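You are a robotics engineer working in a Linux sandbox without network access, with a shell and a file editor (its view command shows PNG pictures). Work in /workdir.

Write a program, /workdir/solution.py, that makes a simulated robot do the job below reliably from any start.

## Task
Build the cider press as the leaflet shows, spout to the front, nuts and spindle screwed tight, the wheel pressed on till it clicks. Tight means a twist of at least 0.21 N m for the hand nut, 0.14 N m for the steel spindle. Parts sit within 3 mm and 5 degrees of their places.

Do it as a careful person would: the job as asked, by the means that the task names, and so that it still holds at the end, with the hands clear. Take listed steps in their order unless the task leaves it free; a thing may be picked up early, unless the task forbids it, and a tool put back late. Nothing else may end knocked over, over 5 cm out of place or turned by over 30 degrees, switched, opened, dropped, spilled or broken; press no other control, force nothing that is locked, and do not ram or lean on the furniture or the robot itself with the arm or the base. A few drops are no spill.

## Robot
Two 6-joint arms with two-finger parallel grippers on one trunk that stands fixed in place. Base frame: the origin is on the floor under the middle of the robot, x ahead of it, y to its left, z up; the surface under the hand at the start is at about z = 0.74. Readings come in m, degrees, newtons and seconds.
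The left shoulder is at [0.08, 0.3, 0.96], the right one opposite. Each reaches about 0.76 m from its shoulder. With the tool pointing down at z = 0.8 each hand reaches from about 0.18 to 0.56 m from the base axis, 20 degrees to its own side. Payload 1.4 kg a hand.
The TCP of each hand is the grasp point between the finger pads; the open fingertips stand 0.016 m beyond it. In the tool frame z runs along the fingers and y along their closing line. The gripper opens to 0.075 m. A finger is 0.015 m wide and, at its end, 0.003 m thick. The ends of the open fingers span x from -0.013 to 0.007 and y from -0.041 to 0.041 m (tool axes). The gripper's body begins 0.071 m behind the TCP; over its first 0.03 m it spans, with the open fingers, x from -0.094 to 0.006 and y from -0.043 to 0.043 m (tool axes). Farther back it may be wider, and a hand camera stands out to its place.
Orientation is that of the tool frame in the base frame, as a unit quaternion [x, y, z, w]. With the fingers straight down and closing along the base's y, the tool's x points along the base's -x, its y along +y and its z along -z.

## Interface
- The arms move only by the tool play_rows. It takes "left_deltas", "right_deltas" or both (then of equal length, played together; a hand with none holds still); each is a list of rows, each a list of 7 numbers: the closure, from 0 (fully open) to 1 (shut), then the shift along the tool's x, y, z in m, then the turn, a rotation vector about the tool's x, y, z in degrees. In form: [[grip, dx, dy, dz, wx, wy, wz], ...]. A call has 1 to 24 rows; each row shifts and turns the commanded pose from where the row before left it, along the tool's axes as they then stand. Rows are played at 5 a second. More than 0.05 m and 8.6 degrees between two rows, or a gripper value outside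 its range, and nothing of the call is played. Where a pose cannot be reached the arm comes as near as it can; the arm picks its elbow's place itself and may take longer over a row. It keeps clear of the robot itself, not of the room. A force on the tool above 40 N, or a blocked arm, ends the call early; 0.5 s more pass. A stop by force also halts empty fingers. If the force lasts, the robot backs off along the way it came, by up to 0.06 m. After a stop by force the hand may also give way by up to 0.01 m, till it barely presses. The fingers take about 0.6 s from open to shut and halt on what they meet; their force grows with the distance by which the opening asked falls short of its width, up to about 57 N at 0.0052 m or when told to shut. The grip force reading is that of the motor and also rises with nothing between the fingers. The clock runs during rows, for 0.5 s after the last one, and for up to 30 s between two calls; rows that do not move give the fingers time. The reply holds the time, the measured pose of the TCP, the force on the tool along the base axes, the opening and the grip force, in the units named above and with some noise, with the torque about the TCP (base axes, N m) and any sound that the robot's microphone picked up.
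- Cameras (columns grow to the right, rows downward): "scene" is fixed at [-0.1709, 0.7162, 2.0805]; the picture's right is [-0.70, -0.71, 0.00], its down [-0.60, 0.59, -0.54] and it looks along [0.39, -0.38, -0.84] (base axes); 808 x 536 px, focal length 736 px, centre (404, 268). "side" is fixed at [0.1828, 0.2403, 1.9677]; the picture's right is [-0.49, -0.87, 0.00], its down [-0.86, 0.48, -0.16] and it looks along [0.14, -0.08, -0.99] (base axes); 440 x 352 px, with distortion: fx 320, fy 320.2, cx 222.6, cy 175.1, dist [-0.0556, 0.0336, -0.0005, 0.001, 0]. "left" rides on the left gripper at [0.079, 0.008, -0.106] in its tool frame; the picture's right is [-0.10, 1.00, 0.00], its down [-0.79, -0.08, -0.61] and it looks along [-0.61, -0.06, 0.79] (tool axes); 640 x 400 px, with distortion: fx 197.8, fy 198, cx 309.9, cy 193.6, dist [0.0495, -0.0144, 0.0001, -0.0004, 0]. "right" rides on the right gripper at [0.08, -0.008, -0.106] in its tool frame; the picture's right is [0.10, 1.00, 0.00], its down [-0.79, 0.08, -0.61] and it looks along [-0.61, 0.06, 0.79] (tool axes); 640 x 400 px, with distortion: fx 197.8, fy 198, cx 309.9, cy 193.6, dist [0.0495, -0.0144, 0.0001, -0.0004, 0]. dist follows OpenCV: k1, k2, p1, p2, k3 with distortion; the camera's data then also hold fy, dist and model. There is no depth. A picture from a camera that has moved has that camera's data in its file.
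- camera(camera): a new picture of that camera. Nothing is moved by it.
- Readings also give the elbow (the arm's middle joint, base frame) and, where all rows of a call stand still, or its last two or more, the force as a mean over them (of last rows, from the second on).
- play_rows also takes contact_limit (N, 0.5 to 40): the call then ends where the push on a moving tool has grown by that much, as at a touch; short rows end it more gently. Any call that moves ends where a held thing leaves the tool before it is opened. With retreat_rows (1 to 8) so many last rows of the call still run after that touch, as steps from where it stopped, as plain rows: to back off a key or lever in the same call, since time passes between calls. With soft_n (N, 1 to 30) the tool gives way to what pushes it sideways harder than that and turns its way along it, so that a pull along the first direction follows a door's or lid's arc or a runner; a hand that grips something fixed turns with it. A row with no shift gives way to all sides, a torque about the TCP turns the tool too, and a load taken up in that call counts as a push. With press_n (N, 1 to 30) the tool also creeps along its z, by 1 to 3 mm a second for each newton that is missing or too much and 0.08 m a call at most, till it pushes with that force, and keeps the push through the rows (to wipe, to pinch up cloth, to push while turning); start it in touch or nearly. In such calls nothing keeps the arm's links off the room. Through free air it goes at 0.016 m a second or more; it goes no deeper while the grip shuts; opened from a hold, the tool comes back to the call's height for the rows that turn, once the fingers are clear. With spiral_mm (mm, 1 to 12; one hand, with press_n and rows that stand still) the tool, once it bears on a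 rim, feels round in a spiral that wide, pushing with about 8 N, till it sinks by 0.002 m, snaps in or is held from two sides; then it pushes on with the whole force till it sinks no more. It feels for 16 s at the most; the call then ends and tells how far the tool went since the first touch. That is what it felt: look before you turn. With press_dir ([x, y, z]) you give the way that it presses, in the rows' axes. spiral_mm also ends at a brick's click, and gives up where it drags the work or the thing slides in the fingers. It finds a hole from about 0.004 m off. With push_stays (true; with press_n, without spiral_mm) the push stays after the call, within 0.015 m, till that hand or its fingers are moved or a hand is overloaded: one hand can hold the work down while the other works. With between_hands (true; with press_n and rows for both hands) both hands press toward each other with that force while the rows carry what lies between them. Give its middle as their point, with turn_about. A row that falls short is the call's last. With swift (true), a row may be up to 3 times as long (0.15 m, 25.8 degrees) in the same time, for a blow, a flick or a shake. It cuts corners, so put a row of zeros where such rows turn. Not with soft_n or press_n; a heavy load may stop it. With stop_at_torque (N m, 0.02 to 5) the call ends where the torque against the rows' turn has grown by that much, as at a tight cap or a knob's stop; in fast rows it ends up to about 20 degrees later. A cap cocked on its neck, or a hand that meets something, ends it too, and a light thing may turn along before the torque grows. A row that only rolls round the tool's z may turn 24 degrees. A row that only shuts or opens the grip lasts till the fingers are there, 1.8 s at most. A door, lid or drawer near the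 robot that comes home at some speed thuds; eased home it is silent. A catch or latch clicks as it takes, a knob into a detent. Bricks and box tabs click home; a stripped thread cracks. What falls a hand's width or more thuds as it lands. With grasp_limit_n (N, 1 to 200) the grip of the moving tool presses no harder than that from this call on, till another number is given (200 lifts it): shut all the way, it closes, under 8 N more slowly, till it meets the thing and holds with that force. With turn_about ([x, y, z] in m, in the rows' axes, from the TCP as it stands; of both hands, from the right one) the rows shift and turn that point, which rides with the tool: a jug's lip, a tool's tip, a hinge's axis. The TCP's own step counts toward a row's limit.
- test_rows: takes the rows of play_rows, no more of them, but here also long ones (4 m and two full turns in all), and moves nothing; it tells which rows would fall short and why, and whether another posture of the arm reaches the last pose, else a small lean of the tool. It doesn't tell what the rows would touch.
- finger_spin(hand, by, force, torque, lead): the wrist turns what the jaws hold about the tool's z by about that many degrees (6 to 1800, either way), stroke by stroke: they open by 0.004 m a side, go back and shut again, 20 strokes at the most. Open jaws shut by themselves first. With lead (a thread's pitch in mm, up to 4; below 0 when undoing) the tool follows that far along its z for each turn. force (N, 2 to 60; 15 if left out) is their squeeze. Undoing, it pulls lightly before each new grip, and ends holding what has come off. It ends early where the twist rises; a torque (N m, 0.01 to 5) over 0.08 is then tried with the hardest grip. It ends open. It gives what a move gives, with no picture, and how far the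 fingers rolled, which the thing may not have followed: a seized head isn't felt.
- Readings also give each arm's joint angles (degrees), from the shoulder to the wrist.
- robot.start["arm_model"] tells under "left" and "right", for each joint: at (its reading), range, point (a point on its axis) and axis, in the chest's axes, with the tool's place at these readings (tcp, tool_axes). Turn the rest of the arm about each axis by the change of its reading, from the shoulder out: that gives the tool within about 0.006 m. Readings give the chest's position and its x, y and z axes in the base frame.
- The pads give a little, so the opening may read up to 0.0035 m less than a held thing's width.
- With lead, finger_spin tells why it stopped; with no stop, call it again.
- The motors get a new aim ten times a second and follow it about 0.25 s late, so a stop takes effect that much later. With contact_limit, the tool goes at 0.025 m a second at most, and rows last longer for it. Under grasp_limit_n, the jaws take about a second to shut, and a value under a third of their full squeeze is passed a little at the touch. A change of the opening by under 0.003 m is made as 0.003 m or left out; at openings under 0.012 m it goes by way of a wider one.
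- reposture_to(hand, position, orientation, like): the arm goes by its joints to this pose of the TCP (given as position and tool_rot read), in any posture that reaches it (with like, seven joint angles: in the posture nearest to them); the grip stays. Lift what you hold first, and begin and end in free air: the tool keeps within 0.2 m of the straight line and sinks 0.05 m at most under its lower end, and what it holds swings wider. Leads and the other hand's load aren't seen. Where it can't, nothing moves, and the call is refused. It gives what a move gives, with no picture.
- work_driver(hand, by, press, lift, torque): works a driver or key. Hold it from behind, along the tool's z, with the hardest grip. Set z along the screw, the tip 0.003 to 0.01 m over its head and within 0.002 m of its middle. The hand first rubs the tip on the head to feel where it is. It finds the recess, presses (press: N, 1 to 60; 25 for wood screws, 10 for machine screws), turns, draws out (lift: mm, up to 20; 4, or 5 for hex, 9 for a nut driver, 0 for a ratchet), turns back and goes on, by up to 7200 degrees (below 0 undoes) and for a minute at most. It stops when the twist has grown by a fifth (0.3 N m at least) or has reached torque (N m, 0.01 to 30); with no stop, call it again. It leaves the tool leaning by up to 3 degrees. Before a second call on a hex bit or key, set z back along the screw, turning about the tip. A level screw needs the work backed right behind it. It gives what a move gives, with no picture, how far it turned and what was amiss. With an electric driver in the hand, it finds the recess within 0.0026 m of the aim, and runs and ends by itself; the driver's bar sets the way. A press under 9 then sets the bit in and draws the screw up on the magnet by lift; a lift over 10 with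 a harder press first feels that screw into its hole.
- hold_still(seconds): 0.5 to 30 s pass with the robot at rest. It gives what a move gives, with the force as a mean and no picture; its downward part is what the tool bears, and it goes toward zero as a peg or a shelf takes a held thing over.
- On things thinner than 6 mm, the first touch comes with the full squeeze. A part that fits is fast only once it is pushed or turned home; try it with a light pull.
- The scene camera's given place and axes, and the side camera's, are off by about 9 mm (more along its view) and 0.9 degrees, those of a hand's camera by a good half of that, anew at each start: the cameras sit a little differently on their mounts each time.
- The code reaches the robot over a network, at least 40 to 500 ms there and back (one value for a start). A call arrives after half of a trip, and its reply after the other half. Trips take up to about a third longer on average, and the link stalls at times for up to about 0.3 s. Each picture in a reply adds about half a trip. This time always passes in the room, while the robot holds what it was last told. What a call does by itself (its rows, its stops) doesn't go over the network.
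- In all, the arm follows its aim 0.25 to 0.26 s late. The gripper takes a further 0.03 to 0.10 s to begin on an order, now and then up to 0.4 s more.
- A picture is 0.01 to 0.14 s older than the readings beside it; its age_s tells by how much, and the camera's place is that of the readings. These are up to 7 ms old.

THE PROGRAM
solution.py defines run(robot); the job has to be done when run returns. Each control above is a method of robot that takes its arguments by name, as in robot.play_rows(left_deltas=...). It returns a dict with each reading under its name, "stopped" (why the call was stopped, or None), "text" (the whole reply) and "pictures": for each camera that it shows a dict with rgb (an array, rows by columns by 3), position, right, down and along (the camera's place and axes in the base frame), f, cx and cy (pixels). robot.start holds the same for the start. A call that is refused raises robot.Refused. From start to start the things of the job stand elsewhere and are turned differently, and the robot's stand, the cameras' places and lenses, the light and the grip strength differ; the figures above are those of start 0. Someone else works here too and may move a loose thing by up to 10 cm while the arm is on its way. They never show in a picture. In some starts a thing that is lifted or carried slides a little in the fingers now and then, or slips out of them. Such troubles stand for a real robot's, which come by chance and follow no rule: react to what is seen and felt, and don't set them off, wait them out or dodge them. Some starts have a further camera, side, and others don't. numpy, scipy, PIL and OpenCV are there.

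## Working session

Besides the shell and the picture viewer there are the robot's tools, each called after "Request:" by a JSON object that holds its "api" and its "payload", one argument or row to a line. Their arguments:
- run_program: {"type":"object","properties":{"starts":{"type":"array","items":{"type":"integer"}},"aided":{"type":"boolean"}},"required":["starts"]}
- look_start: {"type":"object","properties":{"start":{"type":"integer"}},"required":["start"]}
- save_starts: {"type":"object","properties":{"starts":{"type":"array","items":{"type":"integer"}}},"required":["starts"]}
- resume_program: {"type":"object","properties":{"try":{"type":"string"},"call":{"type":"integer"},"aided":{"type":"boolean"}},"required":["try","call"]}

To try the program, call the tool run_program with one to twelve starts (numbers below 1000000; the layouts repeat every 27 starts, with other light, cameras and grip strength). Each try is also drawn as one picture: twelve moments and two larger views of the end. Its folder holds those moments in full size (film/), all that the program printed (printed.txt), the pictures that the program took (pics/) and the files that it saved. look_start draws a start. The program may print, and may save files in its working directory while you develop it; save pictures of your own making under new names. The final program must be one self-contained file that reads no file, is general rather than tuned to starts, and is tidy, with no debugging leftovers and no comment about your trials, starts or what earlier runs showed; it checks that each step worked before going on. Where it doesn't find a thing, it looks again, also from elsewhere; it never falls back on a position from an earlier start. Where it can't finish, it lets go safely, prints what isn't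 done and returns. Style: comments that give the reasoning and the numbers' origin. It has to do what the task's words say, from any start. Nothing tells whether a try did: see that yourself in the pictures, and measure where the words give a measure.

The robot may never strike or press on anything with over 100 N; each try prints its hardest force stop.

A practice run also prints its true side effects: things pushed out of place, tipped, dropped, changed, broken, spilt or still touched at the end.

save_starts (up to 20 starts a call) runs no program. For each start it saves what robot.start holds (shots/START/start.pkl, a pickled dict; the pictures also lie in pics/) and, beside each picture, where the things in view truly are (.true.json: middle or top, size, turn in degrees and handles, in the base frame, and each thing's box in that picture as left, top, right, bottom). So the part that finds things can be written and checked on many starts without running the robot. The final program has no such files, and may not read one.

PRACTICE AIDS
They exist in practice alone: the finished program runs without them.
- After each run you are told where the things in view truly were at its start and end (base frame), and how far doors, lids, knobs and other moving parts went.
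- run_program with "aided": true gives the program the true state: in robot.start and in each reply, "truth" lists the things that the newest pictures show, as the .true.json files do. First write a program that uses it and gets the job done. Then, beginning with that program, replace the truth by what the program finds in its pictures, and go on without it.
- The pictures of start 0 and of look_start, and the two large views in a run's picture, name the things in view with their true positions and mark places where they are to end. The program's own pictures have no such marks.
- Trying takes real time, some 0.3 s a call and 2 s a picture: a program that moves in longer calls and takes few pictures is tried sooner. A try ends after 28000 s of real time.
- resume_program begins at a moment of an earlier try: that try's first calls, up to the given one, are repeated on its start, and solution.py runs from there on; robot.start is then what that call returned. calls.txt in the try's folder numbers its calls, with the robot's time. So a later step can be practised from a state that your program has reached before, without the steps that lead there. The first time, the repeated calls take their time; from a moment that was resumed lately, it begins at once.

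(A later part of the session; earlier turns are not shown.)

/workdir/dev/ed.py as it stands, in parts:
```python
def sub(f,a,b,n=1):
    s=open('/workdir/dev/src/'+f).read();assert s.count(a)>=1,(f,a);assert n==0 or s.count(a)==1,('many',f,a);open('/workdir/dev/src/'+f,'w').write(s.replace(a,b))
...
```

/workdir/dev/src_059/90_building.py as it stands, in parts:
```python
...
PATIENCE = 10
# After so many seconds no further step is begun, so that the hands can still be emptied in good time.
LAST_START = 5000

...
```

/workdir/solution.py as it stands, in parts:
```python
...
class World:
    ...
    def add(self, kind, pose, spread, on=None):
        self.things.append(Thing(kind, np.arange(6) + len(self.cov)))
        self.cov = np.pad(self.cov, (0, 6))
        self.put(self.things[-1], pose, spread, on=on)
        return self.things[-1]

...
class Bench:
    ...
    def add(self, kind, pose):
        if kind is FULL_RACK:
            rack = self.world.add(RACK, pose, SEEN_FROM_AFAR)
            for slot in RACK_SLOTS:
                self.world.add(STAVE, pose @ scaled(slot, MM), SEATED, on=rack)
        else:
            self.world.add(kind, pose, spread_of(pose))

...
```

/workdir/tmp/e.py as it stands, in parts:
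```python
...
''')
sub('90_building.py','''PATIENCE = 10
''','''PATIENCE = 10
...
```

View /workdir/runs/059_start473/film.png

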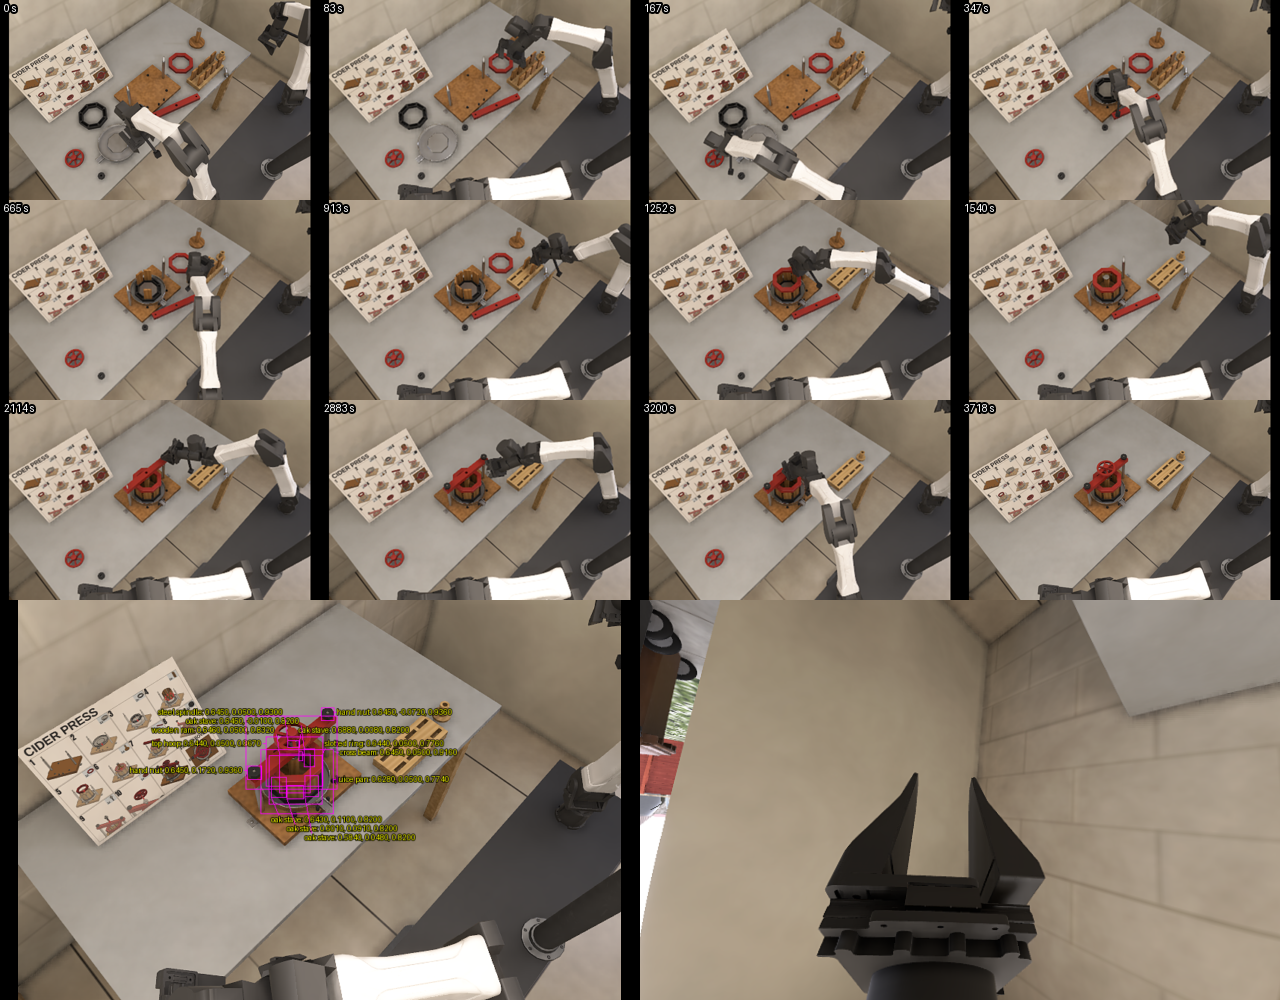

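View /workdir/runs/059_start482/film.png

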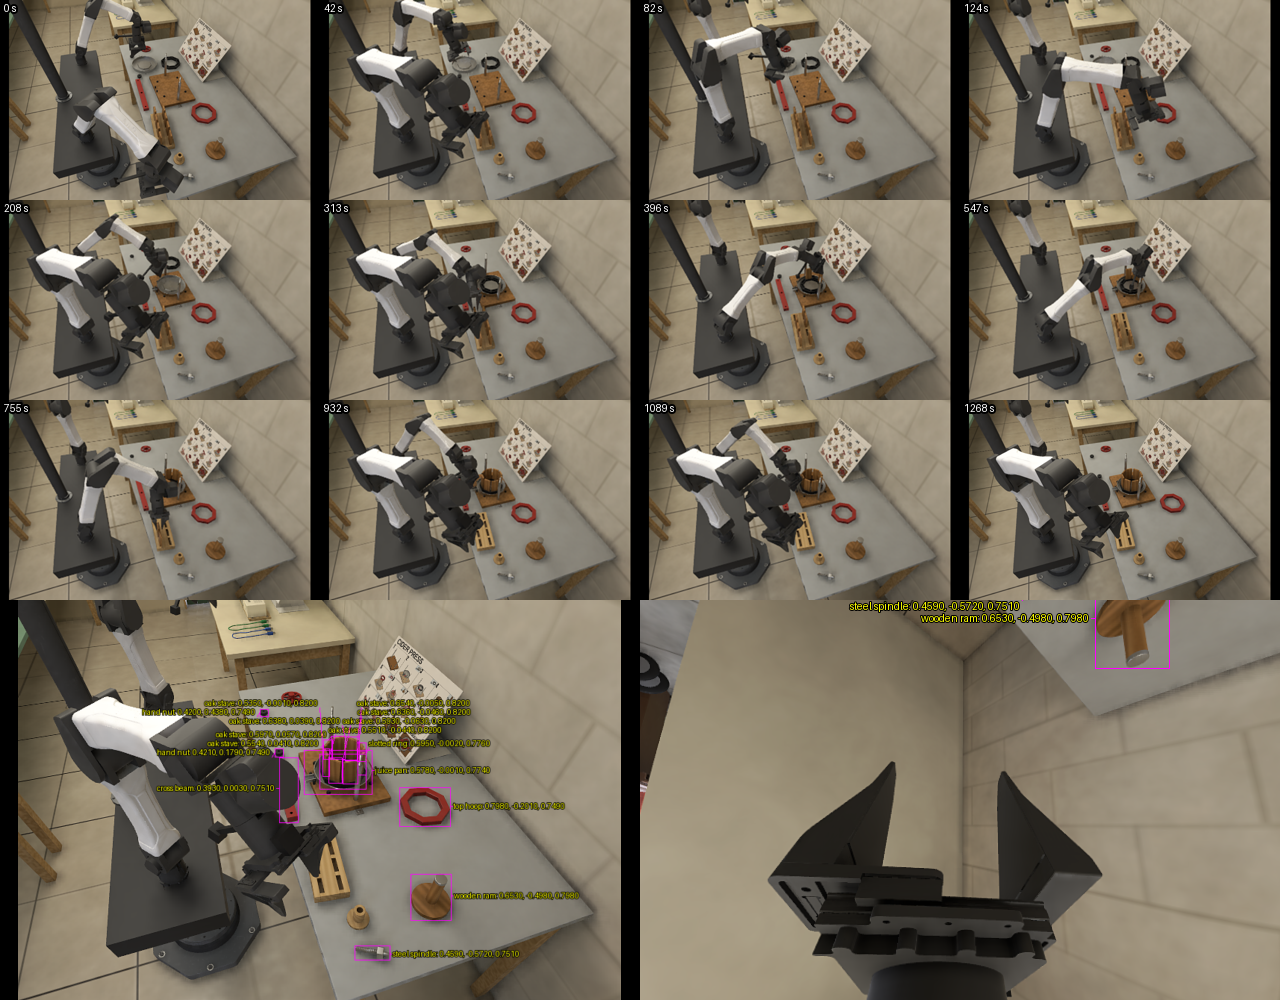

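```bash
cd /workdir; cat > tmp/m.py <<'E'
import numpy as np, cv2, glob
# end truth of run 059 in mm: axis (mean of the nuts), pan, ring, ring yaw, hoop, ram, beam, spindle, staves
R={460:((495,150),(479,150),(495,150),93,[(495,150),(495,150),(495,151),(495,151)],[(436,147),(536,194),(540,109),(455,105),(451,190),(555,152),(498,90),(492,210)]),
461:((595,100),(577,100),(594,101),3,[(594,101),(594,100),(595,101),(595,101)],[(634,145),(591,161),(638,61),(534,97),(654,105),(554,56),(549,141),(597,41)]),
462:((495,50),(478,51),(495,51),-180,[(495,51),(495,51),(495,49),(495,49)],[(538,94),(495,111),(453,9),(496,-9),(556,51),(538,9),(453,94),(435,51)]),
465:((595,100),(580,101),(596,101),2,[(596,100),(595,100),(594,100),(594,100)],[(656,102),(637,145),(536,99),(555,57),(639,59),(594,160),(553,141),(597,40)]),
469:((645,0),(628,0),(644,0),-134,[(645,-1),(645,0),(645,-1),(645,-1)],[(642,60),(601,41),(687,-42),(645,-60),(584,-1),(602,-44),(704,0),(685,43)]),
473:((645,50),(628,50),(644,50),1,[(644,50),(646,50),(645,50),(645,50)],[(688,8),(643,110),(603,7),(645,-10),(686,93),(601,91),(584,48),(704,50)]),
474:((495,50),(479,49),(495,49),1,[(495,50),(495,51),(495,49),(495,49)],[(537,93),(494,110),(454,6),(435,48),(556,51),(539,8),(497,-10),(452,91)]),
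478:((495,50),(478,49),(495,49),-179,[(495,50),(494,50),(495,49),(495,49)],[(495,109),(555,50),(496,-11),(538,7),(537,92),(453,6),(435,49),(452,91)]),
484:((595,200),(580,200),(595,200),134,[(595,200),(595,200),(595,201),(595,201)],[(597,260),(639,242),(553,159),(554,243),(536,201),(656,199),(637,157),(594,140)])}
for s,(ax,pan,ring,yaw,rest,st) in R.items():
    ax=np.array(ax);rd=np.array([np.add(pan,(16.5,0)),ring,*rest])-ax
    def off(c,y):
        a=np.radians(y+45*np.arange(8));P=np.array(c)+60.4*np.c_[np.cos(a),np.sin(a)]
        return np.linalg.norm(np.array(st)[:,None]-P,axis=2).min(1).max()
    print(s,'off axis %.1f'%np.linalg.norm(rd,axis=1).max(),'ring turn',(yaw+22)%45-22,'staves from ring slots %.1f'%off(ring,yaw),'from base-square places %.1f'%off(ax,0))
ims=[]
for s in R:
    im=cv2.imread(f'runs/059_start{s}/film.png')[600:,:640].copy();im=cv2.resize(cv2.imread(sorted(glob.glob(f'runs/059_start{s}/film/*.png'))[-1]),(640,425));cv2.putText(im,str(s),(5,25),0,.8,(0,255,255),2);ims.append(im)
cv2.imwrite('tmp/a.png',np.vstack([np.hstack(ims[k:k+3]) for k in (0,3,6)]))
E
python tmp/m.py; cd dev; python - <<'E'
from ed import *
sub('90_building.py','''# After so many seconds no further step is begun, so that the hands can still be emptied in good time.
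LAST_START = 5000''','''# The job may last 28000 s.  After this many no further step is begun, so that the hands can still be emptied.
LAST_START = 20000''')
E
python build.py; python final.py | head -1; cd ..; diff runs/059_start460/solution.py solution.py; python -c "import solution; print('imports', callable(solution.run))"
```

```text
460 off axis 1.0 ring turn 3 staves from ring slots 1.3 from base-square places 3.5
461 off axis 1.5 ring turn 3 staves from ring slots 1.0 from base-square places 5.2
462 off axis 1.1 ring turn 0 staves from ring slots 1.1 from base-square places 1.9
465 off axis 1.8 ring turn 2 staves from ring slots 1.7 from base-square places 2.7
469 off axis 1.0 ring turn 1 staves from ring slots 1.1 from base-square places 3.0
473 off axis 1.0 ring turn 1 staves from ring slots 1.1 from base-square places 2.1
474 off axis 1.1 ring turn 1 staves from ring slots 1.7 from base-square places 2.1
478 off axis 1.1 ring turn 1 staves from ring slots 1.1 from base-square places 1.7
484 off axis 1.5 ring turn -1 staves from ring slots 1.7 from base-square places 2.0
longest 130 lines 2909 over 130: []
2720,2721c2720,2721
< # After so many seconds no further step is begun, so that the hands can still be emptied in good time.
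< LAST_START = 5000
---
> # The job may last 28000 s.  After this many no further step is begun, so that the hands can still be emptied.
> LAST_START = 20000
imports True
```

View /workdir/tmp/a.png

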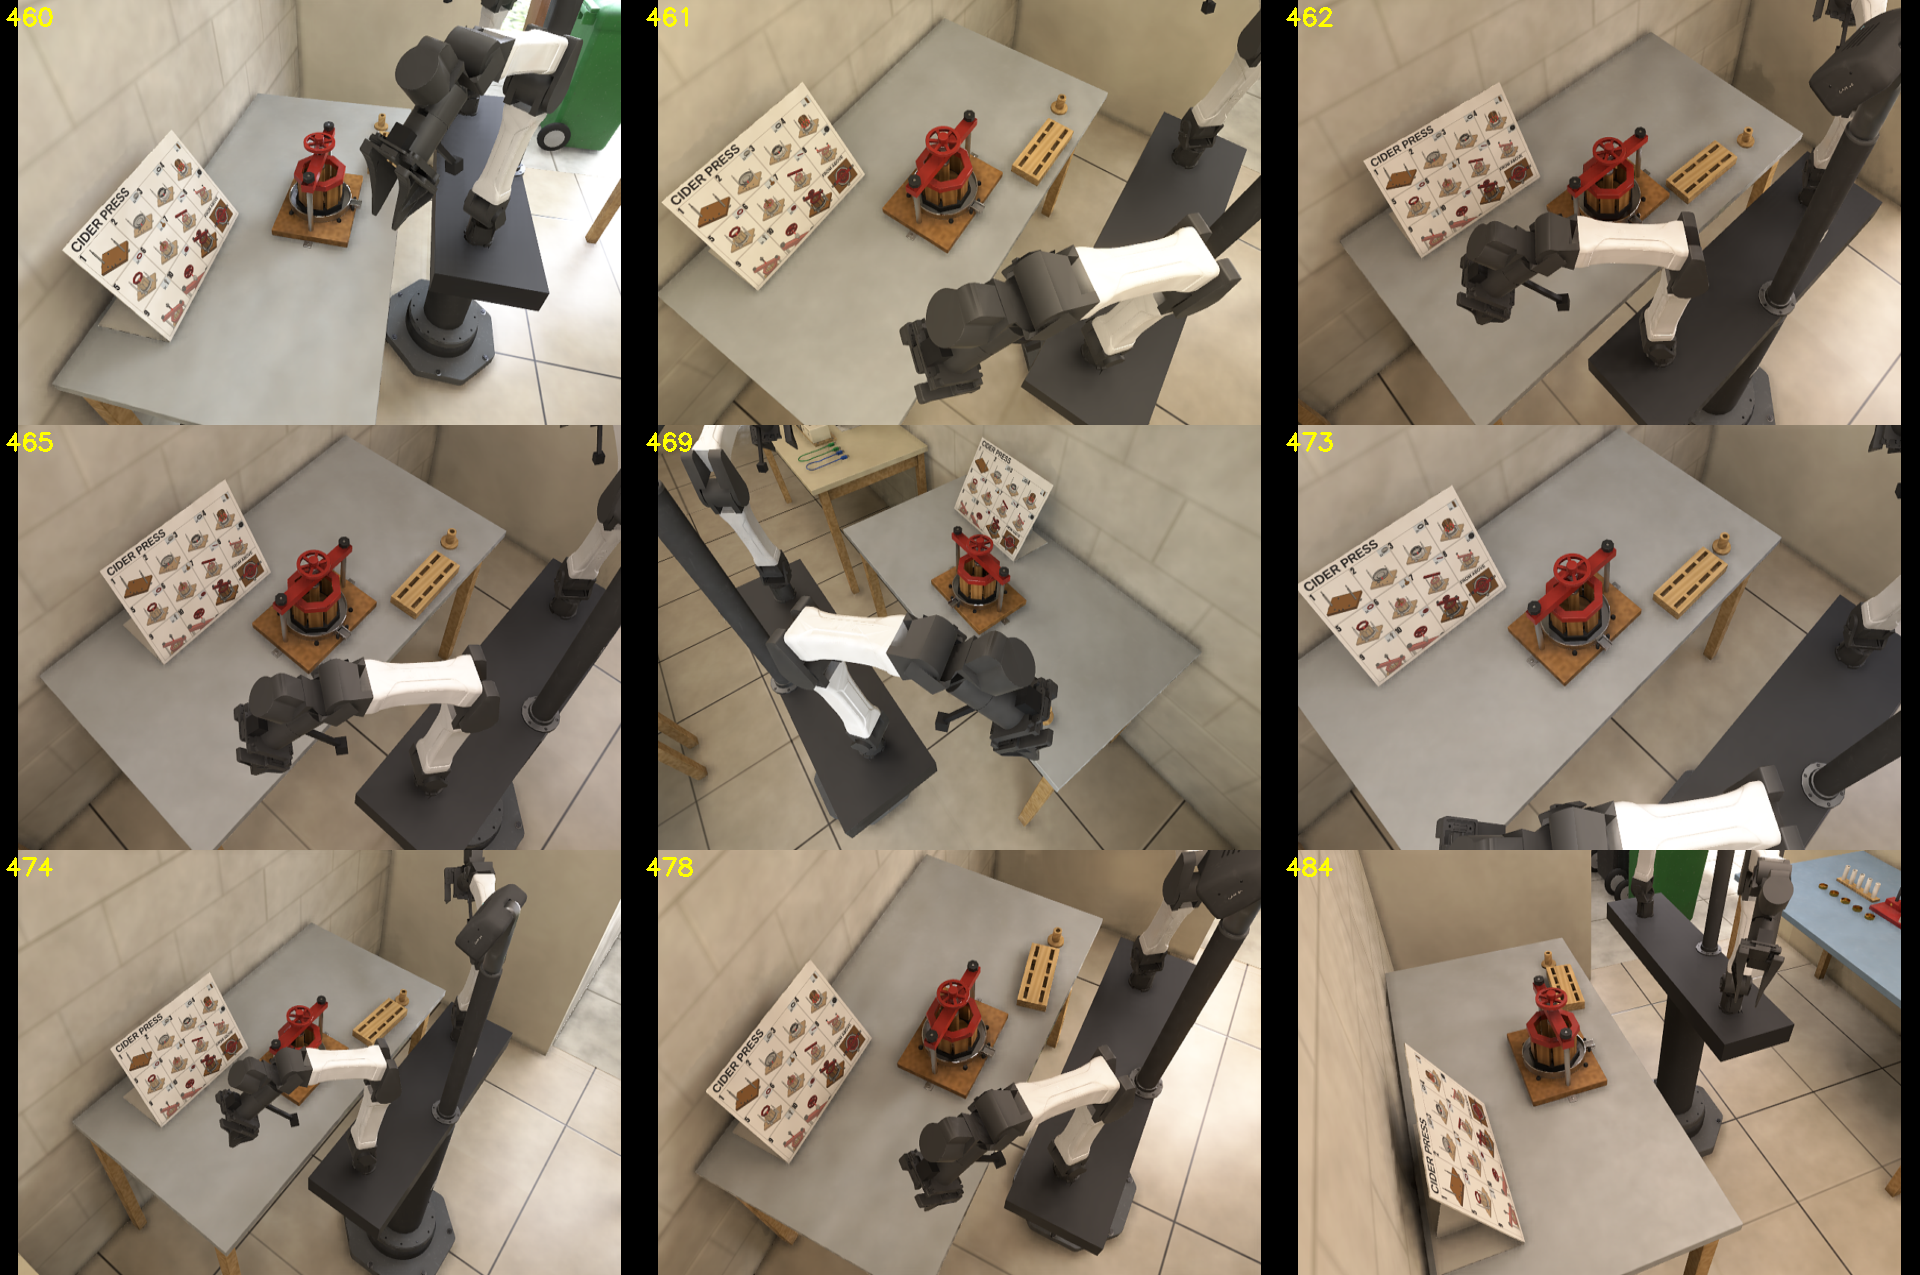

